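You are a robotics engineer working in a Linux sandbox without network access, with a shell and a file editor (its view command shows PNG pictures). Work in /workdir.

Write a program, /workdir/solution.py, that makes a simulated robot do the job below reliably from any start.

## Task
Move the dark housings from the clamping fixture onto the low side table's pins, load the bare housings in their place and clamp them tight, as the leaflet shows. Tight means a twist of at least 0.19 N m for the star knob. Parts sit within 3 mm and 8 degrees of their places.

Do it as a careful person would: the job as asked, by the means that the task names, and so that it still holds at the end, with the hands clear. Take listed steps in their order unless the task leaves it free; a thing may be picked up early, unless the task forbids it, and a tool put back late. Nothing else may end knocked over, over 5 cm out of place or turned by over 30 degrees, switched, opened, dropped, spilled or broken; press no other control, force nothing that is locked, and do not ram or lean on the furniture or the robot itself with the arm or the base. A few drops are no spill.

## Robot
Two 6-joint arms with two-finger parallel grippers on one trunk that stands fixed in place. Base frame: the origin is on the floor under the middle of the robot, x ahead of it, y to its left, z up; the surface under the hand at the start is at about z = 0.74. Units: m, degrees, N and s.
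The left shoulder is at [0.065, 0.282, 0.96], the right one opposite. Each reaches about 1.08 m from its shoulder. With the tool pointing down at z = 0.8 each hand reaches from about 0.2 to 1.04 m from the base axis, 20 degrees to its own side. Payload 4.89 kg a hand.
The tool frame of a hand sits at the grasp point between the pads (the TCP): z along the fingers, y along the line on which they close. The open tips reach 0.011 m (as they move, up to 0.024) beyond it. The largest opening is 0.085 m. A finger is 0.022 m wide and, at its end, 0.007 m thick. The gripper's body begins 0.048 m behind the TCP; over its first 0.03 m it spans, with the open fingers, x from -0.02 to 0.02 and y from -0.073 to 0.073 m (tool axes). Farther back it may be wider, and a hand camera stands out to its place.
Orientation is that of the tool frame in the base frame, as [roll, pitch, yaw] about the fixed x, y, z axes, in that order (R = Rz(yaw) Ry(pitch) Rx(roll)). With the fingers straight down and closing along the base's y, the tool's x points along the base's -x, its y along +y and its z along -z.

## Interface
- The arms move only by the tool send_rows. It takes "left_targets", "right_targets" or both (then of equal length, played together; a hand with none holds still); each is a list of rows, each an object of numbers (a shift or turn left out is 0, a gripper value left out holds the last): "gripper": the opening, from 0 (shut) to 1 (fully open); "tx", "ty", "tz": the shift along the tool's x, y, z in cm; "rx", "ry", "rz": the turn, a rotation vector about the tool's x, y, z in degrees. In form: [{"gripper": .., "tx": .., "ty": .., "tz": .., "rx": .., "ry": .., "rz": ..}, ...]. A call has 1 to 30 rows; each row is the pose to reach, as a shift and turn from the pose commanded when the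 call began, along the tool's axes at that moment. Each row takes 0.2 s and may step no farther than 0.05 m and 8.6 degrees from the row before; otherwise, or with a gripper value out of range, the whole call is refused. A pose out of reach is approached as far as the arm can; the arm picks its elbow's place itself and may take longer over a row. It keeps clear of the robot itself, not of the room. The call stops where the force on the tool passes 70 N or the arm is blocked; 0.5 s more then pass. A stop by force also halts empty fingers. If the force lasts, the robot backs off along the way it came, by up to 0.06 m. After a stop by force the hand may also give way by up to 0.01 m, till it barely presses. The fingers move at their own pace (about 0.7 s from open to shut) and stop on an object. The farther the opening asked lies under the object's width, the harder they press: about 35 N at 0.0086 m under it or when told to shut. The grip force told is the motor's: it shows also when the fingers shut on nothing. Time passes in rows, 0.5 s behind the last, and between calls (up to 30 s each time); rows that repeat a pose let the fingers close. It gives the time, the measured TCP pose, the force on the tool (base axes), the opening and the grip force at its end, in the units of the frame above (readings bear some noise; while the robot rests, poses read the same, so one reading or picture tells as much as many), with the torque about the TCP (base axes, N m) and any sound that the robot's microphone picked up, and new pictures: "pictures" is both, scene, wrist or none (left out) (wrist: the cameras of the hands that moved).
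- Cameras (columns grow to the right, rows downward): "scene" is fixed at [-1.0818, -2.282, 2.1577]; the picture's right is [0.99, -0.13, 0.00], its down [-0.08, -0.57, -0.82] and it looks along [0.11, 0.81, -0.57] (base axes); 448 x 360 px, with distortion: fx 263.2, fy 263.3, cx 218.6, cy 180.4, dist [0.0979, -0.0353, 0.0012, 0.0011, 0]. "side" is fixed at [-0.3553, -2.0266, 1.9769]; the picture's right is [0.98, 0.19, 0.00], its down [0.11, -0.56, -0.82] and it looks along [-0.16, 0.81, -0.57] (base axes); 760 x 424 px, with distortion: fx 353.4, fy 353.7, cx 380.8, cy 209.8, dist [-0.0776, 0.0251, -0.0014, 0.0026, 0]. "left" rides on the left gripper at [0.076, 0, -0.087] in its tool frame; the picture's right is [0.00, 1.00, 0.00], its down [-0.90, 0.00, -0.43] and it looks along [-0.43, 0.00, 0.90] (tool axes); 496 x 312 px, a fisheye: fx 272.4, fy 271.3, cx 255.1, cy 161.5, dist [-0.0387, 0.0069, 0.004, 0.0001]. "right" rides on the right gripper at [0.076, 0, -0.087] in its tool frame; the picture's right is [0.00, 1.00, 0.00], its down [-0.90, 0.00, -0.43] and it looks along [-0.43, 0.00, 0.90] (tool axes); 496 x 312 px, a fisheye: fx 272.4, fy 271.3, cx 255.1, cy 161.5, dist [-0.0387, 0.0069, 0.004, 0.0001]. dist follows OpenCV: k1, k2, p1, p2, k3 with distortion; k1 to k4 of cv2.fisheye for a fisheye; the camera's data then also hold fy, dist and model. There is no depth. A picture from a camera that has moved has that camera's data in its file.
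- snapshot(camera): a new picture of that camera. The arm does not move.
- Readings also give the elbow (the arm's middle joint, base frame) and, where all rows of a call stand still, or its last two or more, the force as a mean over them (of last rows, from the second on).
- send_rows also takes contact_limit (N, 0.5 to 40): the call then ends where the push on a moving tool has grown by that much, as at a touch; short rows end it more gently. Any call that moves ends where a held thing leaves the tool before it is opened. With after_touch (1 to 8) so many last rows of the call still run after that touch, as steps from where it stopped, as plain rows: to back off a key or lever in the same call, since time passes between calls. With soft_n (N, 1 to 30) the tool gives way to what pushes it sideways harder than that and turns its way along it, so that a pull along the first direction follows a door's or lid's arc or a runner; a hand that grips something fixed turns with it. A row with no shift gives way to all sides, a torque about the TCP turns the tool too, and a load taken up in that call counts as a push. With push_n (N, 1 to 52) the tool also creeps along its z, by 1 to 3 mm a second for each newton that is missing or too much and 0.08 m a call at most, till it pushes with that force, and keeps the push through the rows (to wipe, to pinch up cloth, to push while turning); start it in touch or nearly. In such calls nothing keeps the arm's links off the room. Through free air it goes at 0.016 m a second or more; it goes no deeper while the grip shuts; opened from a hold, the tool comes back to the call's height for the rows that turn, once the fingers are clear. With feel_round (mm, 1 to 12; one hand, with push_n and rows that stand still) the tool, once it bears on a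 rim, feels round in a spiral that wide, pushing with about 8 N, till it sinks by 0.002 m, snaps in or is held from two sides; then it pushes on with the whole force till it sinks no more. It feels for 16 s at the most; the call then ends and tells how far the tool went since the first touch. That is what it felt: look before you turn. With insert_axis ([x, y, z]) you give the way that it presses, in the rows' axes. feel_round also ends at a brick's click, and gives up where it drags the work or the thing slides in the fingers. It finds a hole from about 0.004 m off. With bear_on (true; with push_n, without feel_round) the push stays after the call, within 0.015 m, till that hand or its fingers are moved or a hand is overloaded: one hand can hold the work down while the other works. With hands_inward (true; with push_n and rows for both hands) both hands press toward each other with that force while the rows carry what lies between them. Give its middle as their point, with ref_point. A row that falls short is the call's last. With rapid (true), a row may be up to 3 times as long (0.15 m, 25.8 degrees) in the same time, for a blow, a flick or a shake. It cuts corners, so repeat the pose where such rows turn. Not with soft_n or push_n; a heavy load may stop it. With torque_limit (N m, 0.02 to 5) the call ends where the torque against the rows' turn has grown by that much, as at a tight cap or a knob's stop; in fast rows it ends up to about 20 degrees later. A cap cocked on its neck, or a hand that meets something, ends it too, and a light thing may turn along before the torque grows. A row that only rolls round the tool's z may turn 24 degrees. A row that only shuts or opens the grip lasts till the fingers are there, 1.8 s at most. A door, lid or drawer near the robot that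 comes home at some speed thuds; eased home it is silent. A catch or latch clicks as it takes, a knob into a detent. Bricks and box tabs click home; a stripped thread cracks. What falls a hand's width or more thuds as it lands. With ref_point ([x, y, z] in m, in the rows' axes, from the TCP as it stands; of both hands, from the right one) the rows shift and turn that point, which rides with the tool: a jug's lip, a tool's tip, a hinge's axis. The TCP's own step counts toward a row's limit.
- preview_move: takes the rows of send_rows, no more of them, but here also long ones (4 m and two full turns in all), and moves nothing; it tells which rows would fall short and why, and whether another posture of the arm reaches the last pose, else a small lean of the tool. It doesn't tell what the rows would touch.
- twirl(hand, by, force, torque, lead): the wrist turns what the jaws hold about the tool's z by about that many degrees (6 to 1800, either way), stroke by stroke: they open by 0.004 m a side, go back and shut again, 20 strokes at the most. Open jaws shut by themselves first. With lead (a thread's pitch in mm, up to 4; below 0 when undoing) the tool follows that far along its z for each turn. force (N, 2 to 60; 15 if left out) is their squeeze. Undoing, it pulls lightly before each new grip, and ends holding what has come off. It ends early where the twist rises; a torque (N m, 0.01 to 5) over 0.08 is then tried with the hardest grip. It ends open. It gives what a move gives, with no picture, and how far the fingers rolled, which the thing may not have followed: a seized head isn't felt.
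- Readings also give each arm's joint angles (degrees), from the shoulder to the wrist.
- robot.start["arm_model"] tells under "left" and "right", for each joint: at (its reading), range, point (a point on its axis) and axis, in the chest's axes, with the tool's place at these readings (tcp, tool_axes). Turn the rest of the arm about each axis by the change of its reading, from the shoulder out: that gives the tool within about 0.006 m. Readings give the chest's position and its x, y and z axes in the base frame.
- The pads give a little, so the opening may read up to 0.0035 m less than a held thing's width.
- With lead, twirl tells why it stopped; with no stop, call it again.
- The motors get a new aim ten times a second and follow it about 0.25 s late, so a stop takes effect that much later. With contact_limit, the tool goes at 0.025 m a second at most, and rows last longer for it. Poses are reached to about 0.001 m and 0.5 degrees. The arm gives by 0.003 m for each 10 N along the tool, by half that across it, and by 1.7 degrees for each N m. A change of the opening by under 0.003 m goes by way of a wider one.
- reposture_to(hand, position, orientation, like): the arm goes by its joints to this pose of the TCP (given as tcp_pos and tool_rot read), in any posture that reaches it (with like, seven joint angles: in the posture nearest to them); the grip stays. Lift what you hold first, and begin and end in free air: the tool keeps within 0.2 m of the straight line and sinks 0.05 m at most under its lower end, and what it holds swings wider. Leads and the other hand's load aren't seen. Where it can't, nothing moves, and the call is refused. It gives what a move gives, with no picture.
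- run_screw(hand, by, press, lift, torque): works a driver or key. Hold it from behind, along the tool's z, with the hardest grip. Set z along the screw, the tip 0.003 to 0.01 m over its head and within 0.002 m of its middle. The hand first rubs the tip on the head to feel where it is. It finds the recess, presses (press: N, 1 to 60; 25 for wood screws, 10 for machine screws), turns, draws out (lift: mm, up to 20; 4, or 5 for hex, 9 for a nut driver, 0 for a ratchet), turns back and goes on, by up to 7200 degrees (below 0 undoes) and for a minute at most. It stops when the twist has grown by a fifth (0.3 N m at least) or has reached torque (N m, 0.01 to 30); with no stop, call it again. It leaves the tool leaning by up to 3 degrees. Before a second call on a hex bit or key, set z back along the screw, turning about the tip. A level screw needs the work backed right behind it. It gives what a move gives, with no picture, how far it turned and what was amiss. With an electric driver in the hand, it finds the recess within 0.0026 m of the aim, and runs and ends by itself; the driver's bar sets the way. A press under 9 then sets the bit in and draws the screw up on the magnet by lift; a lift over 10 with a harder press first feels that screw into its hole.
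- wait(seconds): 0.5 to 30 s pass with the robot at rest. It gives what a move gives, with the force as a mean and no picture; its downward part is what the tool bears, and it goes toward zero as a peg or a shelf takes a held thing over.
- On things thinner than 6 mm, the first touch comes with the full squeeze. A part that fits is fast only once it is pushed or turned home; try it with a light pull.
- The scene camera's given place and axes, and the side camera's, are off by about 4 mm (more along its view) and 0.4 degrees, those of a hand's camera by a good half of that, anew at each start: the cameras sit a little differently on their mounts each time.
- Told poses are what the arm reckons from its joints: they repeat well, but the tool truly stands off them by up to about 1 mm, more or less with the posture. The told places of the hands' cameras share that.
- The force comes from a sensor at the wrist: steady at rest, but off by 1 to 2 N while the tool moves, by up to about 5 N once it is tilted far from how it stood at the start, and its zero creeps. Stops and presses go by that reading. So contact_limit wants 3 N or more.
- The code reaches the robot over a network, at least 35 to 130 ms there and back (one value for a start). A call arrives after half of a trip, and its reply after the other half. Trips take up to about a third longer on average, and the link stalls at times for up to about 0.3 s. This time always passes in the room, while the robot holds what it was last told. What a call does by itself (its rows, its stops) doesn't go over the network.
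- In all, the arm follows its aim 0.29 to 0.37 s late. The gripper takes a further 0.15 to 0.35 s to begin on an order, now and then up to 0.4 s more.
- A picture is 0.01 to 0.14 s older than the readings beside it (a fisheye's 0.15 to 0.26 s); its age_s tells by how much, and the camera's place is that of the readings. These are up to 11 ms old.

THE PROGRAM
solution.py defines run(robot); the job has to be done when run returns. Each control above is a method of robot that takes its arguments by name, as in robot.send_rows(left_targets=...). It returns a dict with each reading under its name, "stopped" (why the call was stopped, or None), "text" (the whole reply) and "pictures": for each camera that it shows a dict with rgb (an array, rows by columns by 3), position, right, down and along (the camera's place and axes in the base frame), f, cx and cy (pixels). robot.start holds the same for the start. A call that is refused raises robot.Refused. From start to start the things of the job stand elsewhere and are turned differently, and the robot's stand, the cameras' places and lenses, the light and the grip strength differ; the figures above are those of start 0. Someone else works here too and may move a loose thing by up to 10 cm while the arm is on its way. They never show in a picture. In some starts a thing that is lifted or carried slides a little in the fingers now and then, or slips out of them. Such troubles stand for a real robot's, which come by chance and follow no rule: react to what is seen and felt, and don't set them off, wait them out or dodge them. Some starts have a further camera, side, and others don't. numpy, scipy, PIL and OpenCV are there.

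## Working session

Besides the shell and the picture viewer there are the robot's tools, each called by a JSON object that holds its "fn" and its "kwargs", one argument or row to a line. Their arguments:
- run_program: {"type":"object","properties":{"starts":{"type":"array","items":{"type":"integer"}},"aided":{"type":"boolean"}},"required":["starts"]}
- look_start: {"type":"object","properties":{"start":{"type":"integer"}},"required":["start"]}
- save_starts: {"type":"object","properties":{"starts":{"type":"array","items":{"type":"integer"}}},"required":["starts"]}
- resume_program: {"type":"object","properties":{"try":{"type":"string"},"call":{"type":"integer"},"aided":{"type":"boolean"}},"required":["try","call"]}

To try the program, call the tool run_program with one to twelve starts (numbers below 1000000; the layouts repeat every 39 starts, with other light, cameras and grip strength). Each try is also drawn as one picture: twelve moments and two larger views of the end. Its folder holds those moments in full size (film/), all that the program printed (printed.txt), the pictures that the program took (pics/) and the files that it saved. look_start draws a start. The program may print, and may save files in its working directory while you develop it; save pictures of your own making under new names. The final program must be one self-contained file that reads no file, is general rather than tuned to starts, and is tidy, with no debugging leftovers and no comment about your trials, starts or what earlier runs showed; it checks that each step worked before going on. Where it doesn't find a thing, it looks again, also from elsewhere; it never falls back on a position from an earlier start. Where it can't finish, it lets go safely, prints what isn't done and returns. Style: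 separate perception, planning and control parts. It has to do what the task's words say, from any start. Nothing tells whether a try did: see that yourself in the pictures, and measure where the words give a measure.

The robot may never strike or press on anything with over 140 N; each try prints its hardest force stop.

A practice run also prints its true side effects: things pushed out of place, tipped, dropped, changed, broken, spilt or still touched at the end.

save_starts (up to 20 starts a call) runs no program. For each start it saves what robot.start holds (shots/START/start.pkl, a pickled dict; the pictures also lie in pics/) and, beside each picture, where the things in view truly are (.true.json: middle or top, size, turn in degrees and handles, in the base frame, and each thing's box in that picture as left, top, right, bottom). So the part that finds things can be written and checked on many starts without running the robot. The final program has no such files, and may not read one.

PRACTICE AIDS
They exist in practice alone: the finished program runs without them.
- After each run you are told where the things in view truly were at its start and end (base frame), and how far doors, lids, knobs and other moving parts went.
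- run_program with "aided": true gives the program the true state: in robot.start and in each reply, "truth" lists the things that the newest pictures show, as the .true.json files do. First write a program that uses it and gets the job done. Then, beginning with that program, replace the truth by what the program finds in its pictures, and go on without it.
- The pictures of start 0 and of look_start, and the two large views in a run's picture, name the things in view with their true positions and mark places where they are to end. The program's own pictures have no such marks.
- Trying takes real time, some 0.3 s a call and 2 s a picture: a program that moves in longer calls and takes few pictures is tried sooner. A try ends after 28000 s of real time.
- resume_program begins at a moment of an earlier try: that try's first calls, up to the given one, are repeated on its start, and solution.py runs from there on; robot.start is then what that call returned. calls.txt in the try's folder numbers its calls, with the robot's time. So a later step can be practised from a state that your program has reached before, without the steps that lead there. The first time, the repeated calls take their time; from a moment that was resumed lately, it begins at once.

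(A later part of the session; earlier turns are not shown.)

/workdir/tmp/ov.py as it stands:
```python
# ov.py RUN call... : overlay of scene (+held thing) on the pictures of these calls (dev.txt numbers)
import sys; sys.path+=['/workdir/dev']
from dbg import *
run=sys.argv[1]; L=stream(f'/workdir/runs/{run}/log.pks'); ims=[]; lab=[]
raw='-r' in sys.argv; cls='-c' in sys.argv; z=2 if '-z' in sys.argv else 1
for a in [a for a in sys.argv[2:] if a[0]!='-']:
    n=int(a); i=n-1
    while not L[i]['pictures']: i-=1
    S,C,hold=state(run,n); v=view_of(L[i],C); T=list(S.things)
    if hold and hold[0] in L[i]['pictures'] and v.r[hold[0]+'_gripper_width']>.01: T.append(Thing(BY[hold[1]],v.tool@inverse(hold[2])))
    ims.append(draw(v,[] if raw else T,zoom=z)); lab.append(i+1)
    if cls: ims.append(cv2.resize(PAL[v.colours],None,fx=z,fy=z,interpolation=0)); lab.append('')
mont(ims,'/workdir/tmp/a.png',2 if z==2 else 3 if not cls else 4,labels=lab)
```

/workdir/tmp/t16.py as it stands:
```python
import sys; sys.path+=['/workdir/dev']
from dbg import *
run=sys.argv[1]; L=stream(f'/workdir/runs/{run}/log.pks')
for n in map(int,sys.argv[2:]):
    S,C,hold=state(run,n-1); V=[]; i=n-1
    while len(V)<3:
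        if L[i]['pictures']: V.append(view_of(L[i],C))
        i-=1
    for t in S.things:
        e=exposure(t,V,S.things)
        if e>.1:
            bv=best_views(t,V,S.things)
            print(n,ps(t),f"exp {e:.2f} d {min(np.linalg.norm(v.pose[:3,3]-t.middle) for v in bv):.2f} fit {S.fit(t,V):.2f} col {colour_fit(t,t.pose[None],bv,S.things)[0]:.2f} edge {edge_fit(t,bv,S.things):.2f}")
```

{"fn": "run_program", "kwargs": {
  "starts": [1053,1054,1055,1056,1058,1059,1060,1061,1062,1063,1064,1065],
  "aided": true
}}

```text
start 1053: the program ran to its end; ended at 1168 s after 469 calls; force stops 0; side effects: none; picture: runs/016_start1053/film.png
truly, at the start (base frame, m): small bare housing middle [0.74, 0.067, 0.782], turned -169.0 degrees; small dark housing middle [0.737, -0.34, 0.782], turned 125.0 degrees; small bare housing middle [0.734, 0.215, 0.782], turned 136.0 degrees; small dark housing middle [0.446, -0.266, 0.782], turned 91.0 degrees; small bare housing middle [0.707, -0.061, 0.782], turned -129.0 degrees; small dark housing middle [0.438, 0.011, 0.782], turned -105.0 degrees; small bare housing middle [0.571, 0.086, 0.782], turned 130.0 degrees; small dark housing middle [0.58, -0.184, 0.796], turned -95.0 degrees; clamp spider middle [0.508, 0.292, 0.75], turned -136.0 degrees; star knob middle [0.515, -0.628, 0.75], turned 131.0 degrees; leaflet middle [0.911, -0.069, 0.873], turned -88.0 degrees
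truly, at the end (base frame, m): small bare housing middle [0.625, -0.152, 0.808], turned -90.0 degrees; small dark housing middle [0.547, -0.443, 0.851], turned -90.0 degrees; small bare housing middle [0.525, -0.152, 0.808], turned -90.0 degrees; small dark housing middle [0.547, -0.325, 0.851], turned -90.0 degrees; small bare housing middle [0.525, -0.048, 0.808], turned 90.0 degrees; small dark housing middle [0.643, -0.325, 0.851], turned -90.0 degrees; small bare housing middle [0.625, -0.048, 0.808], turned 90.0 degrees; small dark housing middle [0.643, -0.443, 0.851], turned -90.0 degrees; clamp spider middle [0.575, -0.1, 0.86], turned -90.0 degrees; star knob middle [0.575, -0.1, 0.88], turned 94.0 degrees
Trouble: the bare housing doesn't go onto its seat.
Trouble: the bare housing isn't where it was expected.
Trouble: the star knob binds before it bears on the spider.
Done: all parts are seated, and the star knob has borne a twist of 0.38 N m.
cpu 56s

start 1054: the program ran to its end; ended at 2441 s after 875 calls; force stops 0; side effects: none; picture: runs/016_start1054/film.png
truly, at the start (base frame, m): small bare housing middle [0.746, -0.105, 0.782], turned -138.0 degrees; small dark housing middle [0.455, -0.413, 0.782], turned 42.0 degrees; small bare housing middle [0.633, 0.031, 0.782], turned -81.0 degrees; small dark housing middle [0.442, -0.166, 0.79], turned 12.0 degrees; small bare housing middle [0.578, -0.09, 0.782], turned 4.0 degrees; small dark housing middle [0.711, -0.278, 0.782], turned 68.0 degrees; small bare housing middle [0.542, 0.166, 0.782], turned 7.0 degrees; small dark housing middle [0.748, -0.46, 0.782], turned 36.0 degrees; clamp spider middle [0.798, 0.123, 0.75], turned -87.0 degrees; star knob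 middle [0.781, -0.568, 0.75], turned 130.0 degrees; leaflet middle [0.914, -0.3, 0.873], turned -90.0 degrees
truly, at the end (base frame, m): small bare housing middle [0.525, -0.302, 0.808], turned -90.0 degrees; small dark housing middle [0.547, -0.475, 0.851], turned -90.0 degrees; small bare housing middle [0.625, -0.302, 0.808], turned -90.0 degrees; small dark housing middle [0.547, -0.593, 0.851], turned -90.0 degrees; small bare housing middle [0.525, -0.197, 0.808], turned 90.0 degrees; small dark housing middle [0.643, -0.475, 0.851], turned -90.0 degrees; small bare housing middle [0.625, -0.198, 0.808], turned 91.0 degrees; small dark housing middle [0.643, -0.593, 0.851], turned -90.0 degrees; clamp spider middle [0.575, -0.249, 0.86], turned -180.0 degrees; star knob middle [0.575, -0.25, 0.88], turned -160.0 degrees
Trouble: the dark housing isn't where it was expected.
Trouble: no grip on the bare housing is free.
Trouble: the star knob is caught.
Trouble: no grip on the bare housing is free.
Trouble: no grip on the bare housing is free.
Trouble: no grip on the bare housing is free.
Trouble: no grip on the bare housing is free.
Trouble: no grip on the bare housing is free.
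Trouble: no grip on the bare housing is free.
Trouble: no grip on the bare housing is free.
Trouble: no grip on the bare housing is free.
Trouble: no grip on the bare housing is free.
Trouble: no grip on the bare housing is free.
Trouble: no grip on the bare housing is free.
Not done: load the bare housings onto the fixture's pins; tighten the star knob.
cpu 316s

start 1055: the program ran to its end; ended at 1289 s after 344 calls; force stops 0; side effects: none; picture: runs/016_start1055/film.png
truly, at the start (base frame, m): small bare housing middle [0.79, 0.033, 0.782], turned -135.0 degrees; small dark housing middle [0.626, -0.137, 0.796], turned -125.0 degrees; small bare housing middle [0.597, 0.221, 0.782], turned -30.0 degrees; small dark housing middle [0.794, -0.402, 0.782], turned -112.0 degrees; small bare housing middle [0.67, -0.025, 0.782], turned 179.0 degrees; small dark housing middle [0.634, -0.335, 0.795], turned -29.0 degrees; small bare housing middle [0.619, 0.073, 0.782], turned 4.0 degrees; small dark housing middle [0.488, -0.013, 0.782], turned -96.0 degrees; clamp spider middle [0.767, 0.24, 0.75], turned 156.0 degrees; star knob middle [0.681, -0.685, 0.75], turned -178.0 degrees
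truly, at the end (base frame, m): small bare housing middle [0.575, -0.148, 0.808], turned 90.0 degrees; small dark housing middle [0.693, -0.543, 0.851], turned -90.0 degrees; small bare housing middle [0.575, -0.252, 0.808], turned -90.0 degrees; small dark housing middle [0.597, -0.425, 0.851], turned -90.0 degrees; small bare housing middle [0.675, -0.252, 0.808], turned -90.0 degrees; small dark housing middle [0.597, -0.543, 0.851], turned -90.0 degrees; small bare housing middle [0.675, -0.148, 0.808], turned 90.0 degrees; small dark housing middle [0.693, -0.425, 0.851], turned -90.0 degrees; clamp spider middle [0.625, -0.2, 0.86], turned 180.0 degrees; star knob middle [0.625, -0.2, 0.88], turned 109.0 degrees
Trouble: the dark housing isn't where it was expected.
Trouble: no grip on the bare housing is free.
Trouble: no grip on the bare housing is free.
Trouble: no grip on the bare housing is free.
Trouble: no grip on the bare housing is free.
Trouble: no grip on the bare housing is free.
Trouble: no grip on the bare housing is free.
Trouble: no grip on the bare housing is free.
Trouble: no grip on the bare housing is free.
Trouble: no grip on the bare housing is free.
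Trouble: no grip on the bare housing is free.
Trouble: no grip on the bare housing is free.
Trouble: no grip on the bare housing is free.
Trouble: no grip on the bare housing is free.
Not done: load the bare housings onto the fixture's pins; tighten the star knob.
cpu 737s

start 1056: the program ran to its end; ended at 706 s after 341 calls; force stops 0; side effects: none; picture: runs/016_start1056/film.png
truly, at the start (base frame, m): small bare housing middle [0.876, -0.168, 0.782], turned -112.0 degrees; small dark housing middle [0.886, -0.312, 0.782], turned -51.0 degrees; small bare housing middle [0.949, 0.02, 0.782], turned 105.0 degrees; small dark housing middle [0.576, -0.353, 0.782], turned -1.0 degrees; small bare housing middle [0.786, -0.053, 0.782], turned 23.0 degrees; small dark housing middle [0.577, -0.129, 0.782], turned -46.0 degrees; small bare housing middle [0.721, 0.048, 0.782], turned 164.0 degrees; small dark housing middle [0.675, -0.302, 0.808], turned -90.0 degrees; clamp spider middle [0.856, 0.181, 0.75], turned 6.0 degrees; star knob middle [0.539, -0.721, 0.75], turned -176.0 degrees
truly, at the end (base frame, m): small bare housing middle [0.675, -0.198, 0.808], turned 90.0 degrees; small dark housing middle [0.697, -0.475, 0.851], turned -90.0 degrees; small bare housing middle [0.675, -0.302, 0.808], turned -90.0 degrees; small dark housing middle [0.793, -0.593, 0.851], turned -90.0 degrees; small bare housing middle [0.775, -0.302, 0.808], turned -90.0 degrees; small dark housing middle [0.793, -0.475, 0.851], turned -90.0 degrees; small bare housing middle [0.775, -0.198, 0.808], turned 90.0 degrees; small dark housing middle [0.697, -0.593, 0.851], turned -90.0 degrees; clamp spider middle [0.855, 0.183, 0.75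], turned 6.0 degrees; star knob middle [0.539, -0.721, 0.75], turned -176.0 degrees
Trouble: the bare housing doesn't go onto its seat.
Trouble: there is no place for the spider.
Trouble: there is no place for the spider.
Trouble: there is no place for the spider.
Trouble: there is no place for the spider.
Trouble: there is no place for the spider.
Trouble: there is no place for the spider.
Trouble: there is no place for the spider.
Trouble: there is no place for the spider.
Trouble: there is no place for the spider.
Trouble: there is no place for the spider.
Trouble: there is no place for the spider.
Trouble: there is no place for the spider.
Trouble: there is no place for the spider.
Trouble: there is no place for the spider.
Not done: put the spider onto the post; put the star knob onto the stud; tighten the star knob.
cpu 48s

start 1058: the program ran to its end; ended at 3190 s after 1069 calls; force stops 0; side effects: none; picture: runs/016_start1058/film.png
truly, at the start (base frame, m): small bare housing middle [0.774, -0.015, 0.782], turned 65.0 degrees; small dark housing middle [0.725, -0.206, 0.766], turned -94.0 degrees; small bare housing middle [0.648, 0.051, 0.782], turned -180.0 degrees; small dark housing middle [0.58, -0.169, 0.796], turned 109.0 degrees; small bare housing middle [0.627, -0.035, 0.782], turned -6.0 degrees; small dark housing middle [0.45, -0.166, 0.789], turned -68.0 degrees; small bare housing middle [0.481, -0.022, 0.782], turned -46.0 degrees; small dark housing middle [0.451, -0.418, 0.782], turned 100.0 degrees; clamp spider middle [0.551, 0.253, 0.75], turned 119.0 degrees; star knob middle [0.731, -0.711, 0.75], turned 172.0 degrees
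truly, at the end (base frame, m): small bare housing middle [0.625, -0.198, 0.808], turned 90.0 degrees; small dark housing middle [0.547, -0.593, 0.851], turned -90.0 degrees; small bare housing middle [0.525, -0.198, 0.808], turned 90.0 degrees; small dark housing middle [0.643, -0.593, 0.851], turned -90.0 degrees; small bare housing middle [0.525, -0.302, 0.808], turned -90.0 degrees; small dark housing middle [0.643, -0.475, 0.851], turned -90.0 degrees; small bare housing middle [0.625, -0.302, 0.808], turned -90.0 degrees; small dark housing middle [0.547, -0.475, 0.851], turned -90.0 degrees; clamp spider middle [0.575, -0.25, 0.86], turned -90.0 degrees; star knob middle [0.575, -0.25, 0.88], turned -120.0 degrees
Trouble: the bare housing isn't where it was expected.
Trouble: the star knob is caught.
Trouble: the star knob is caught.
Trouble: no fixture is in sight.
Trouble: no grip on the bare housing is free.
Trouble: the bare housing isn't where it was expected.
Trouble: no grip on the bare housing is free.
Trouble: no grip on the bare housing is free.
Trouble: no grip on the bare housing is free.
Trouble: no grip on the bare housing is free.
Trouble: no grip on the bare housing is free.
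Trouble: no grip on the bare housing is free.
Trouble: no grip on the bare housing is free.
Not done: load the bare housings onto the fixture's pins; tighten the star knob.
cpu 1293s

start 1059: the program ran to its end; ended at 1054 s after 384 calls; force stops 0; side effects: none; picture: runs/016_start1059/film.png
truly, at the start (base frame, m): small bare housing middle [0.773, -0.159, 0.782], turned -11.0 degrees; small dark housing middle [0.659, 0.08, 0.782], turned -105.0 degrees; small bare housing middle [0.794, 0.029, 0.782], turned -10.0 degrees; small dark housing middle [0.772, -0.303, 0.782], turned -62.0 degrees; small bare housing middle [0.824, 0.199, 0.782], turned 73.0 degrees; small dark housing middle [0.517, -0.425, 0.782], turned 154.0 degrees; small bare housing middle [0.533, -0.022, 0.782], turned 124.0 degrees; small dark housing middle [0.489, -0.164, 0.782], turned 68.0 degrees; clamp spider middle [0.615, 0.235, 0.75], turned 130.0 degrees; star knob middle [0.526, -0.713, 0.75], turned -53.0 degrees
truly, at the end (base frame, m): small bare housing middle [0.575, -0.252, 0.808], turned -90.0 degrees; small dark housing middle [0.693, -0.543, 0.851], turned -90.0 degrees; small bare housing middle [0.675, -0.252, 0.808], turned -90.0 degrees; small dark housing middle [0.597, -0.425, 0.851], turned -90.0 degrees; small bare housing middle [0.575, -0.148, 0.808], turned 90.0 degrees; small dark housing middle [0.597, -0.543, 0.851], turned -90.0 degrees; small bare housing middle [0.675, -0.148, 0.808], turned 90.0 degrees; small dark housing middle [0.693, -0.425, 0.851], turned -90.0 degrees; clamp spider middle [0.625, -0.2, 0.86], turned 90.0 degrees; star knob middle [0.625, -0.2, 0.88], turned -90.0 degrees
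Trouble: the right hand didn't get through: stopped in row 11 (right hand): the held thing left the tool; the commanded pose is now the measured one.
Trouble: the right hand didn't get through: stopped in row 10 (right hand): the held thing left the tool; the commanded pose is now the measured one.
Trouble: no grip on the bare housing is free.
Trouble: no grip on the bare housing is free.
Trouble: no grip on the bare housing is free.
Trouble: no grip on the bare housing is free.
Trouble: no grip on the bare housing is free.
Trouble: no grip on the bare housing is free.
Trouble: no grip on the bare housing is free.
Trouble: no grip on the bare housing is free.
Trouble: no grip on the bare housing is free.
Trouble: no grip on the bare housing is free.
Trouble: no grip on the bare housing is free.
Trouble: no grip on the bare housing is free.
Trouble: no grip on the bare housing is free.
Not done: load the bare housings onto the fixture's pins; tighten the star knob.
cpu 65s

start 1060: the program ran to its end; ended at 907 s after 332 calls; force stops 0; side effects: none; picture: runs/016_start1060/film.png
truly, at the start (base frame, m): small bare housing middle [0.708, 0.005, 0.782], turned 90.0 degrees; small dark housing middle [0.625, -0.048, 0.808], turned 90.0 degrees; small bare housing middle [0.775, 0.139, 0.782], turned -151.0 degrees; small dark housing middle [0.446, -0.287, 0.782], turned -15.0 degrees; small bare housing middle [0.615, 0.089, 0.782], turned 176.0 degrees; small dark housing middle [0.525, -0.048, 0.808], turned 90.0 degrees; small bare housing middle [0.423, -0.124, 0.782], turned 80.0 degrees; small dark housing middle [0.525, -0.152, 0.808], turned -90.0 degrees; clamp spider middle [0.619, 0.343, 0.75], turned 130.0 degrees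; star knob middle [0.752, -0.195, 0.75], turned -48.0 degrees; leaflet middle [0.907, -0.223, 0.873], turned -87.0 degrees
truly, at the end (base frame, m): small bare housing middle [0.525, -0.152, 0.808], turned -90.0 degrees; small dark housing middle [0.547, -0.325, 0.851], turned -90.0 degrees; small bare housing middle [0.525, -0.048, 0.808], turned 90.0 degrees; small dark housing middle [0.643, -0.325, 0.851], turned -90.0 degrees; small bare housing middle [0.625, -0.152, 0.808], turned -90.0 degrees; small dark housing middle [0.547, -0.443, 0.851], turned -90.0 degrees; small bare housing middle [0.625, -0.048, 0.808], turned 90.0 degrees; small dark housing middle [0.643, -0.443, 0.851], turned -90.0 degrees; clamp spider middle [0.575, -0.1, 0.86], turned 180.0 degrees; star knob middle [0.575, -0.1, 0.88], turned 40.0 degrees
Trouble: the star knob binds before it bears on the spider.
Done: all parts are seated, and the star knob has borne a twist of 0.38 N m.
cpu 49s

start 1061: the program ran to its end; ended at 2752 s after 1030 calls; force stops 0; side effects: none; picture: runs/016_start1061/film.png
truly, at the start (base frame, m): small bare housing middle [0.421, -0.013, 0.782], turned 89.0 degrees; small dark housing middle [0.465, -0.098, 0.766], turned 108.0 degrees; small bare housing middle [0.767, -0.126, 0.782], turned 175.0 degrees; small dark housing middle [0.774, -0.229, 0.782], turned -95.0 degrees; small bare housing middle [0.835, 0.155, 0.782], turned -86.0 degrees; small dark housing middle [0.74, 0.109, 0.782], turned -81.0 degrees; small bare housing middle [0.554, 0.126, 0.782], turned -4.0 degrees; small dark housing middle [0.478, -0.229, 0.782], turned -19.0 degrees; clamp spider middle [0.592, 0.308, 0.75], turned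 10.0 degrees; star knob middle [0.775, -0.626, 0.75], turned 34.0 degrees
truly, at the end (base frame, m): small bare housing middle [0.675, -0.098, 0.808], turned 90.0 degrees; small dark housing middle [0.597, -0.493, 0.851], turned -90.0 degrees; small bare housing middle [0.772, -0.09, 0.766], turned 98.0 degrees; small dark housing middle [0.693, -0.375, 0.851], turned -90.0 degrees; small bare housing middle [0.575, -0.202, 0.808], turned -90.0 degrees; small dark housing middle [0.597, -0.375, 0.851], turned -90.0 degrees; small bare housing middle [0.675, -0.202, 0.808], turned -90.0 degrees; small dark housing middle [0.693, -0.493, 0.851], turned -90.0 degrees; clamp spider middle [0.592, 0.308, 0.75], turned 10.0 degrees; star knob middle [0.775, -0.626, 0.75], turned 34.0 degrees
Trouble: the dark housing isn't where it was expected.
Trouble: the dark housing isn't where it was expected.
Trouble: the bare housing isn't where it was expected.
Trouble: the bare housing doesn't go onto its seat.
Trouble: the bare housing isn't where it was expected.
Trouble: the bare housing isn't where it was expected.
Trouble: the bare housing isn't where it was expected.
Trouble: the bare housing isn't where it was expected.
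Trouble: the bare housing isn't where it was expected.
Trouble: the bare housing isn't where it was expected.
Trouble: the bare housing isn't where it was expected.
Trouble: the bare housing isn't where it was expected.
Trouble: the bare housing isn't where it was expected.
Trouble: the bare housing isn't where it was expected.
Trouble: the bare housing isn't where it was expected.
Trouble: the bare housing isn't where it was expected.
Trouble: the bare housing isn't where it was expected.
Trouble: the bare housing isn't where it was expected.
Not done: load the bare housings onto the fixture's pins; put the spider onto the post; put the star knob onto the stud; tighten the star knob.
cpu 447s

start 1062: the program ran to its end; ended at 972 s after 347 calls; force stops 0; side effects: none; picture: runs/016_start1062/film.png
truly, at the start (base frame, m): small bare housing middle [0.85, -0.085, 0.782], turned 87.0 degrees; small dark housing middle [0.713, 0.035, 0.782], turned 178.0 degrees; small bare housing middle [0.881, 0.016, 0.782], turned -4.0 degrees; small dark housing middle [0.884, -0.354, 0.782], turned -54.0 degrees; small bare housing middle [0.572, -0.11, 0.782], turned 33.0 degrees; small dark housing middle [0.91, -0.232, 0.782], turned -88.0 degrees; small bare housing middle [0.847, 0.127, 0.782], turned -44.0 degrees; small dark housing middle [0.724, -0.313, 0.796], turned -94.0 degrees; clamp spider middle [0.533, 0.156, 0.75], turned 27.0 degrees; star knob middle [0.643, -0.726, 0.75], turned 145.0 degrees
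truly, at the end (base frame, m): small bare housing middle [0.775, -0.198, 0.808], turned 90.0 degrees; small dark housing middle [0.793, -0.593, 0.851], turned -90.0 degrees; small bare housing middle [0.675, -0.302, 0.808], turned -90.0 degrees; small dark housing middle [0.697, -0.475, 0.851], turned -90.0 degrees; small bare housing middle [0.775, -0.302, 0.808], turned -90.0 degrees; small dark housing middle [0.793, -0.475, 0.851], turned -90.0 degrees; small bare housing middle [0.675, -0.198, 0.808], turned 90.0 degrees; small dark housing middle [0.697, -0.593, 0.851], turned -90.0 degrees; clamp spider middle [0.725, -0.25, 0.86], turned -90.0 degrees; star knob middle [0.725, -0.25, 0.88], turned 160.0 degrees
Trouble: the star knob binds before it bears on the spider.
Trouble: no grip on the bare housing is free.
Trouble: no grip on the bare housing is free.
Trouble: no grip on the bare housing is free.
Trouble: no grip on the bare housing is free.
Trouble: no grip on the bare housing is free.
Trouble: no grip on the bare housing is free.
Trouble: no grip on the bare housing is free.
Trouble: no grip on the bare housing is free.
Trouble: no grip on the bare housing is free.
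Trouble: no grip on the bare housing is free.
Trouble: no grip on the bare housing is free.
Trouble: no grip on the bare housing is free.
Not done: load the bare housings onto the fixture's pins; tighten the star knob.
cpu 58s

start 1063: the program ran to its end; ended at 2835 s after 992 calls; force stops 0; side effects: none; picture: runs/016_start1063/film.png
truly, at the start (base frame, m): small bare housing middle [0.388, -0.04, 0.782], turned -80.0 degrees; small dark housing middle [0.543, 0.027, 0.782], turned -94.0 degrees; small bare housing middle [0.858, 0.094, 0.782], turned -23.0 degrees; small dark housing middle [0.737, -0.146, 0.782], turned -50.0 degrees; small bare housing middle [0.695, 0.069, 0.782], turned 179.0 degrees; small dark housing middle [0.425, -0.201, 0.782], turned -139.0 degrees; small bare housing middle [0.531, 0.187, 0.782], turned 107.0 degrees; small dark housing middle [0.74, -0.388, 0.782], turned -149.0 degrees; clamp spider middle [0.697, 0.208, 0.75], turned -177.0 degrees; star knob middle [0.755, -0.535, 0.75], turned 25.0 degrees
truly, at the end (base frame, m): small bare housing middle [0.625, -0.202, 0.808], turned -90.0 degrees; small dark housing middle [0.643, -0.375, 0.851], turned -90.0 degrees; small bare housing middle [0.525, -0.202, 0.808], turned -90.0 degrees; small dark housing middle [0.547, -0.375, 0.851], turned -90.0 degrees; small bare housing middle [0.525, -0.098, 0.808], turned 90.0 degrees; small dark housing middle [0.643, -0.493, 0.851], turned -90.0 degrees; small bare housing middle [0.625, -0.098, 0.808], turned 90.0 degrees; small dark housing middle [0.547, -0.493, 0.851], turned -90.0 degrees; clamp spider middle [0.575, -0.15, 0.86], turned 90.0 degrees; star knob middle [0.575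, -0.15, 0.88], turned -140.0 degrees
Trouble: the dark housing isn't where it was expected.
Trouble: the star knob binds before it bears on the spider.
Trouble: the bare housing isn't where it was expected.
Trouble: the bare housing isn't where it was expected.
Trouble: the bare housing isn't where it was expected.
Trouble: no grip on the bare housing is free.
Trouble: the bare housing isn't where it was expected.
Trouble: the bare housing isn't where it was expected.
Trouble: no grip on the bare housing is free.
Trouble: no grip on the bare housing is free.
Trouble: no grip on the bare housing is free.
Trouble: no grip on the bare housing is free.
Trouble: no grip on the bare housing is free.
Trouble: no grip on the bare housing is free.
Not done: load the bare housings onto the fixture's pins; tighten the star knob.
cpu 611s

start 1064: the program ran to its end; ended at 1074 s after 388 calls; force stops 0; side effects: none; picture: runs/016_start1064/film.png
truly, at the start (base frame, m): small bare housing middle [0.57, 0.012, 0.782], turned -162.0 degrees; small dark housing middle [0.432, -0.11, 0.782], turned 5.0 degrees; small bare housing middle [0.828, 0.045, 0.782], turned -97.0 degrees; small dark housing middle [0.719, -0.073, 0.782], turned -137.0 degrees; small bare housing middle [0.548, -0.097, 0.782], turned -21.0 degrees; small dark housing middle [0.491, 0.109, 0.782], turned 1.0 degrees; small bare housing middle [0.702, -0.24, 0.782], turned -98.0 degrees; small dark housing middle [0.44, -0.217, 0.782], turned -122.0 degrees; clamp spider middle [0.748, 0.221, 0.75], turned -147.0 degrees; star knob middle [0.471, -0.503, 0.75], turned -63.0 degrees; leaflet middle [0.886, -0.376, 0.873], turned -87.0 degrees
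truly, at the end (base frame, m): small bare housing middle [0.625, -0.198, 0.808], turned 90.0 degrees; small dark housing middle [0.644, -0.593, 0.851], turned -90.0 degrees; small bare housing middle [0.525, -0.302, 0.808], turned -90.0 degrees; small dark housing middle [0.547, -0.593, 0.851], turned -90.0 degrees; small bare housing middle [0.525, -0.198, 0.808], turned 90.0 degrees; small dark housing middle [0.547, -0.475, 0.851], turned -90.0 degrees; small bare housing middle [0.625, -0.302, 0.808], turned -90.0 degrees; small dark housing middle [0.643, -0.475, 0.851], turned -90.0 degrees; clamp spider middle [0.575, -0.25, 0.86], turned 0.0 degrees; star knob middle [0.575, -0.25, 0.88], turned 110.0 degrees
Trouble: the star knob binds before it bears on the spider.
Trouble: no grip on the bare housing is free.
Trouble: no grip on the bare housing is free.
Trouble: no grip on the bare housing is free.
Trouble: no grip on the bare housing is free.
Trouble: no grip on the bare housing is free.
Trouble: no grip on the bare housing is free.
Trouble: no grip on the bare housing is free.
Trouble: no grip on the bare housing is free.
Trouble: no grip on the bare housing is free.
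Trouble: no grip on the bare housing is free.
Trouble: no grip on the bare housing is free.
Trouble: no grip on the bare housing is free.
Not done: load the bare housings onto the fixture's pins; tighten the star knob.
cpu 59s

start 1065: the program ran to its end; ended at 1717 s after 586 calls; force stops 0; side effects: none; picture: runs/016_start1065/film.png
truly, at the start (base frame, m): small bare housing middle [0.68, -0.066, 0.782], turned 13.0 degrees; small dark housing middle [0.573, -0.355, 0.796], turned 1.0 degrees; small bare housing middle [0.799, 0.03, 0.782], turned -103.0 degrees; small dark housing middle [0.731, -0.227, 0.782], turned -71.0 degrees; small bare housing middle [0.444, -0.076, 0.782], turned -165.0 degrees; small dark housing middle [0.438, -0.203, 0.782], turned 118.0 degrees; small bare housing middle [0.406, 0.155, 0.782], turned 17.0 degrees; small dark housing middle [0.709, -0.353, 0.782], turned 87.0 degrees; clamp spider middle [0.747, 0.221, 0.75], turned 3.0 degrees; star knob middle [0.515, -0.743, 0.75], turned 175.0 degrees; leaflet middle [0.911, -0.331, 0.873], turned -93.0 degrees
truly, at the end (base frame, m): small bare housing middle [0.625, -0.198, 0.808], turned 90.0 degrees; small dark housing middle [0.547, -0.475, 0.851], turned -90.0 degrees; small bare housing middle [0.525, -0.198, 0.808], turned 90.0 degrees; small dark housing middle [0.547, -0.593, 0.851], turned -91.0 degrees; small bare housing middle [0.525, -0.302, 0.808], turned -90.0 degrees; small dark housing middle [0.643, -0.593, 0.851], turned -90.0 degrees; small bare housing middle [0.625, -0.302, 0.808], turned -90.0 degrees; small dark housing middle [0.643, -0.475, 0.851], turned -90.0 degrees; clamp spider middle [0.575, -0.25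, 0.86], turned 90.0 degrees; star knob middle [0.575, -0.25, 0.88], turned 160.0 degrees
Trouble: the bare housing isn't where it was expected.
Trouble: no fixture is in sight.
Trouble: no grip on the bare housing is free.
Trouble: no grip on the bare housing is free.
Trouble: no grip on the bare housing is free.
Trouble: no grip on the bare housing is free.
Trouble: no grip on the bare housing is free.
Trouble: no grip on the bare housing is free.
Trouble: no grip on the bare housing is free.
Trouble: no grip on the bare housing is free.
Trouble: no grip on the bare housing is free.
Trouble: no grip on the bare housing is free.
Trouble: no grip on the bare housing is free.
Not done: load the bare housings onto the fixture's pins; tighten the star knob.
cpu 189s
```

```bash
cd /workdir
grep BREAK runs/016_start1053/dev.txt | cut -c1-110; for s in 1053 1060 1062 1063 1064; do grep -B3 -A1 'binds' runs/016_start$s/dev.txt | cut -c1-170; done
```

```text
[456 1148s] BREAK -0.23 -149.8 ERR [1.9 0.3 1.5] dyaw 0.1 lean 0.8/0
[457 1149s] BREAK -0.31 -149.4 ERR [1.9 0.3 1.5] dyaw -0.9 lean 0.8/0
[458 1150s] BREAK -0.31 -149.4 ERR [1.9 0.3 1.5] dyaw -0.9 lean 0.8/0
[459 1151s] BREAK -0.33 -149.0 ERR [1.9 0.3 1.5] dyaw -0.9 lean 0.8/0
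[460 1152s] BREAK -0.32 -148.6 ERR [1.9 0.3 1.5] dyaw -0.9 lean 0.8/0
[461 1153s] BREAK -0.34 -148.0 ERR [1.9 0.3 1.5] dyaw -1.9 lean 0.8/0
[462 1155s] BREAK -0.33 -147.6 ERR [1.9 0.3 1.5] dyaw -1.9 lean 0.8/0
[463 1156s] BREAK -0.35 -147.2 ERR [1.9 0.3 1.5] dyaw -2.9 lean 0.8/0
[464 1157s] BREAK -0.34 -146.8 ERR [1.9 0.3 1.5] dyaw -2.9 lean 0.8/0
[465 1158s] BREAK -0.35 -146.4 ERR [1.9 0.3 1.5] dyaw -3.9 lean 0.8/0
[466 1159s] BREAK -0.34 -145.9 ERR [1.9 0.3 1.5] dyaw -3.9 lean 0.8/0
[467 1160s] BREAK -0.34 -145.5 ERR [1.9 0.3 1.5] dyaw -3.9 lean 0.8/0
[405 1025s]   stop stopped in row 3 (right hand): the torque grew by the amount asked; th [0.5757, -0.0998, 0.9009] F [-0.3, 0.2, -0.1] T [-0.02, -0.04, 0.03]
[408 1030s]   confirm star knob (0.5756 -0.0990 0.8848) yaw -120.9 lean 0.5 fit 0.56 ERR [0.6 1.  4.8] dyaw -0.9 lean 0.5/0
[408 1030s] TIGHT None star knob (0.5756 -0.0990 0.8848) yaw -120.9 lean 0.5 ERR [0.6 1.  4.8] dyaw -0.9 lean 0.5/0
[408 1030s] !! advance the star knob binds before it bears on the spider
[408 1030s] RECOVER
[289 797s]   stop stopped in row 3 (right hand): the torque grew by the amount asked; th [0.5751, -0.0999, 0.9006] F [-1.2, 1.1, -0.1] T [-0.15, -0.16, 0.08]
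[292 802s]   confirm star knob (0.5730 -0.0994 0.8845) yaw 129.3 lean 0.7 fit 0.45 ERR [-2.   0.6  4.5] dyaw -0.7 lean 0.7/0
[292 802s] TIGHT None star knob (0.5730 -0.0994 0.8845) yaw 129.3 lean 0.7 ERR [-2.   0.6  4.5] dyaw -0.7 lean 0.7/0
[292 802s] !! advance the star knob binds before it bears on the spider
[292 802s] RECOVER
[291 800s]   stop stopped in row 3 (right hand): the torque grew by the amount asked; th [0.725, -0.2508, 0.9014] F [1.1, -0.3, -0.6] T [0.03, 0.14, 0.17]
[294 804s]   confirm star knob (0.7227 -0.2514 0.8852) yaw -111.5 lean 1.7 fit 0.44 ERR [-2.3 -1.4  5.2] dyaw -1.5 lean 1.7/0
[294 804s] TIGHT None star knob (0.7227 -0.2514 0.8852) yaw -111.5 lean 1.7 ERR [-2.3 -1.4  5.2] dyaw -1.5 lean 1.7/0
[294 804s] !! advance the star knob binds before it bears on the spider
[294 804s] RECOVER
[318 837s]   stop stopped in row 4 (right hand): the torque grew by the amount asked; th [0.5746, -0.1495, 0.9007] F [-1.5, -0.4, 0.2] T [0.09, -0.23, 0.05]
[321 842s]   confirm star knob (0.5759 -0.1489 0.8847) yaw -50.4 lean 0.5 fit 0.43 ERR [0.9 1.1 4.7] dyaw -0.4 lean 0.5/0
[321 842s] TIGHT None star knob (0.5759 -0.1489 0.8847) yaw -50.4 lean 0.5 ERR [0.9 1.1 4.7] dyaw -0.4 lean 0.5/0
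[321 842s] !! advance the star knob binds before it bears on the spider
[321 842s] RECOVER
[321 879s]   stop stopped in row 3 (right hand): the torque grew by the amount asked; th [0.5748, -0.2502, 0.9023] F [-0.5, -0.6, -0.3] T [0.08, -0.08, 0.05]
[324 884s]   confirm star knob (0.5727 -0.2489 0.8851) yaw -159.0 lean 1.6 fit 0.45 ERR [-2.3  1.1  5.1] dyaw 1.0 lean 1.6/0
[324 884s] TIGHT None star knob (0.5727 -0.2489 0.8851) yaw -159.0 lean 1.6 ERR [-2.3  1.1  5.1] dyaw 1.0 lean 1.6/0
[324 884s] !! advance the star knob binds before it bears on the spider
[324 884s] RECOVER
```

```bash
cd /workdir && for s in 1054 1055 1058 1059 1062 1063 1064 1065; do echo == $s; grep -A4 'TIGHT' runs/016_start$s/dev.txt | cut -c1-130 | head -5; done
```

```text
== 1054
[303 818s] TIGHT None star knob (0.5748 -0.2496 0.8828) yaw -70.1 lean 1.0 ERR [-0.2  0.4  2.8] dyaw -0.1 lean 1.0/0
[313 845s] LOOKED [ 0.6  -0.53] missing ['bare housing']
[322 877s] LOOKED [ 0.58 -0.25] missing ['bare housing']
[322 877s] RECOVER
[332 914s] LOOKED [ 0.58 -0.25] missing ['bare housing']
== 1055
[296 778s] TIGHT None star knob (0.6228 -0.2022 0.8839) yaw -159.5 lean 1.5 ERR [-2.2 -2.2  3.9] dyaw 1.5 lean 1.5/0
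[306 804s] LOOKED [ 0.65 -0.49] missing ['bare housing']
[315 836s] LOOKED [ 0.62 -0.2 ] missing ['bare housing']
[315 836s] RECOVER
[325 869s] LOOKED [ 0.62 -0.2 ] missing []
== 1058
[343 925s] TIGHT None star knob (0.5747 -0.2477 0.8822) yaw 149.2 lean 0.5 ERR [-0.3  2.3  2.2] dyaw -0.8 lean 0.5/0
[351 944s] LOOKED [ 0.59 -0.53] missing ['bare housing']
[360 975s] LOOKED [ 0.57 -0.25] missing ['bare housing']
[360 975s] RECOVER
[370 1005s] LOOKED [ 0.58 -0.25] missing ['bare housing']
== 1059
[354 953s] TIGHT None star knob (0.6256 -0.2001 0.8827) yaw 179.0 lean 2.3 ERR [ 0.6 -0.1  2.7] dyaw -1.0 lean 2.3/0
[362 972s] LOOKED [ 0.65 -0.48] missing ['bare housing']
[371 1004s] LOOKED [ 0.63 -0.2 ] missing []
[371 1004s] !! advance no grip on the bare housing is free
[371 1004s] RECOVER
== 1062
[294 804s] TIGHT None star knob (0.7227 -0.2514 0.8852) yaw -111.5 lean 1.7 ERR [-2.3 -1.4  5.2] dyaw -1.5 lean 1.7/0
[294 804s] !! advance the star knob binds before it bears on the spider
[294 804s] RECOVER
[305 831s] LOOKED [ 0.72 -0.25] missing []
[308 837s]   confirm star knob (0.7244 -0.2507 0.8813) yaw -109.9 lean 0.6 fit 0.56 ERR [-0.6 -0.7  1.3] dyaw 0.1 lean 0.6/0
== 1063
[321 842s] TIGHT None star knob (0.5759 -0.1489 0.8847) yaw -50.4 lean 0.5 ERR [0.9 1.1 4.7] dyaw -0.4 lean 0.5/0
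[321 842s] !! advance the star knob binds before it bears on the spider
[321 842s] RECOVER
[330 864s] LOOKED [ 0.58 -0.15] missing []
[333 871s]   confirm star knob (0.5758 -0.1507 0.8807) yaw -49.7 lean 0.2 fit 0.47 ERR [ 0.8 -0.7  0.7] dyaw 0.3 lean 0.2/0
== 1064
[324 884s] TIGHT None star knob (0.5727 -0.2489 0.8851) yaw -159.0 lean 1.6 ERR [-2.3  1.1  5.1] dyaw 1.0 lean 1.6/0
[324 884s] !! advance the star knob binds before it bears on the spider
[324 884s] RECOVER
[335 910s] LOOKED [ 0.57 -0.25] missing []
[339 920s]   confirm star knob (0.5745 -0.2493 0.8811) yaw -160.0 lean 0.9 fit 0.51 ERR [-0.5  0.7  1.1] dyaw 0.0 lean 0.9/0
== 1065
[300 826s] TIGHT None star knob (0.5724 -0.2495 0.8840) yaw -111.1 lean 1.7 ERR [-2.6  0.5  4. ] dyaw -1.1 lean 1.7/0
[308 845s] LOOKED [ 0.59 -0.53] missing ['bare housing']
[317 877s] LOOKED [ 0.57 -0.25] missing ['bare housing']
[317 877s] RECOVER
[327 909s] LOOKED [ 0.57 -0.25] missing []
```

```bash
cd /workdir && python3 tmp/t16.py 016_start1054 313 | grep -v leaflet; python3 tmp/t16.py 016_start1059 362| grep bare; python3 tmp/t16.py 016_start1065 308| grep bare;  python3 tmp/t16.py 016_start1060 303 | grep bare; python3 tmp/ov.py 016_start1054 306 309 312 316 319 321
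```

```text
313 side table    (0.5960 -0.5349 0.7820) yaw    0.1 lean  0.0 exp 0.88 d 0.41 fit 0.58 col 0.88 edge 0.75
313 fixture       (0.5753 -0.2500 0.8121) yaw    0.1 lean  0.0 exp 0.72 d 0.47 fit 0.55 col 0.86 edge 0.73
313 dark housing  (0.6444 -0.4749 0.8515) yaw  -90.4 lean  0.6 exp 0.99 d 0.34 fit 0.46 col 0.93 edge 0.53
313 dark housing  (0.6444 -0.5929 0.8513) yaw  -90.5 lean  0.6 exp 0.98 d 0.33 fit 0.38 col 0.90 edge 0.46
313 dark housing  (0.5476 -0.4739 0.8516) yaw  -89.9 lean  1.1 exp 0.99 d 0.33 fit 0.49 col 0.93 edge 0.56
313 dark housing  (0.5482 -0.5931 0.8517) yaw  -90.4 lean  0.7 exp 0.98 d 0.33 fit 0.42 col 0.88 edge 0.54
313 bare housing  (0.6252 -0.1980 0.8084) yaw   90.1 lean  0.4 exp 0.34 d 0.51 fit 0.14 col 0.56 edge 0.45
313 bare housing  (0.6257 -0.3020 0.8085) yaw  -89.5 lean  0.1 exp 0.71 d 0.44 fit 0.32 col 0.82 edge 0.48
313 bare housing  (0.5258 -0.3019 0.8086) yaw  -89.7 lean  0.1 exp 0.58 d 0.43 fit 0.26 col 0.74 edge 0.49
313 bare housing  (0.5252 -0.1972 0.8084) yaw   89.4 lean  0.4 exp 0.33 d 0.49 fit 0.23 col 0.74 edge 0.42
313 spider        (0.5749 -0.2509 0.8603) yaw  -89.9 lean  0.2 exp 1.48 d 0.44 fit 0.41 col 0.82 edge 0.60
362 bare housing  (0.6763 -0.1484 0.8082) yaw   89.6 lean  0.4 exp 0.29 d 0.50 fit 0.17 col 0.63 edge 0.44
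362 bare housing  (0.6770 -0.2526 0.8084) yaw  -90.0 lean  0.1 exp 0.61 d 0.35 fit 0.31 col 0.82 edge 0.45
362 bare housing  (0.5770 -0.2523 0.8082) yaw  -90.1 lean  0.2 exp 0.53 d 0.36 fit 0.30 col 0.81 edge 0.46
362 bare housing  (0.5760 -0.1464 0.8093) yaw   90.2 lean  0.2 exp 0.30 d 0.49 fit 0.30 col 0.90 edge 0.37
308 bare housing  (0.6230 -0.1974 0.8091) yaw   89.5 lean  0.4 exp 0.28 d 0.50 fit 0.15 col 0.55 edge 0.51
308 bare housing  (0.6245 -0.3018 0.8080) yaw  -89.8 lean  0.3 exp 0.64 d 0.35 fit 0.33 col 0.86 edge 0.45
308 bare housing  (0.5241 -0.3005 0.8097) yaw  -89.2 lean  0.1 exp 0.55 d 0.36 fit 0.29 col 0.77 edge 0.48
308 bare housing  (0.5234 -0.1973 0.8086) yaw   89.8 lean  0.4 exp 0.29 d 0.49 fit 0.31 col 0.84 edge 0.44
303 bare housing  (0.6241 -0.0487 0.8091) yaw   89.8 lean  0.5 exp 0.60 d 0.37 fit 0.39 col 0.85 edge 0.54
303 bare housing  (0.6238 -0.1529 0.8086) yaw  -89.5 lean  0.4 exp 0.68 d 0.37 fit 0.33 col 0.80 edge 0.52
303 bare housing  (0.5243 -0.0473 0.8084) yaw   89.8 lean  0.3 exp 0.62 d 0.38 fit 0.31 col 0.86 edge 0.42
303 bare housing  (0.5249 -0.1522 0.8088) yaw  -89.7 lean  0.1 exp 0.66 d 0.37 fit 0.34 col 0.82 edge 0.50
```

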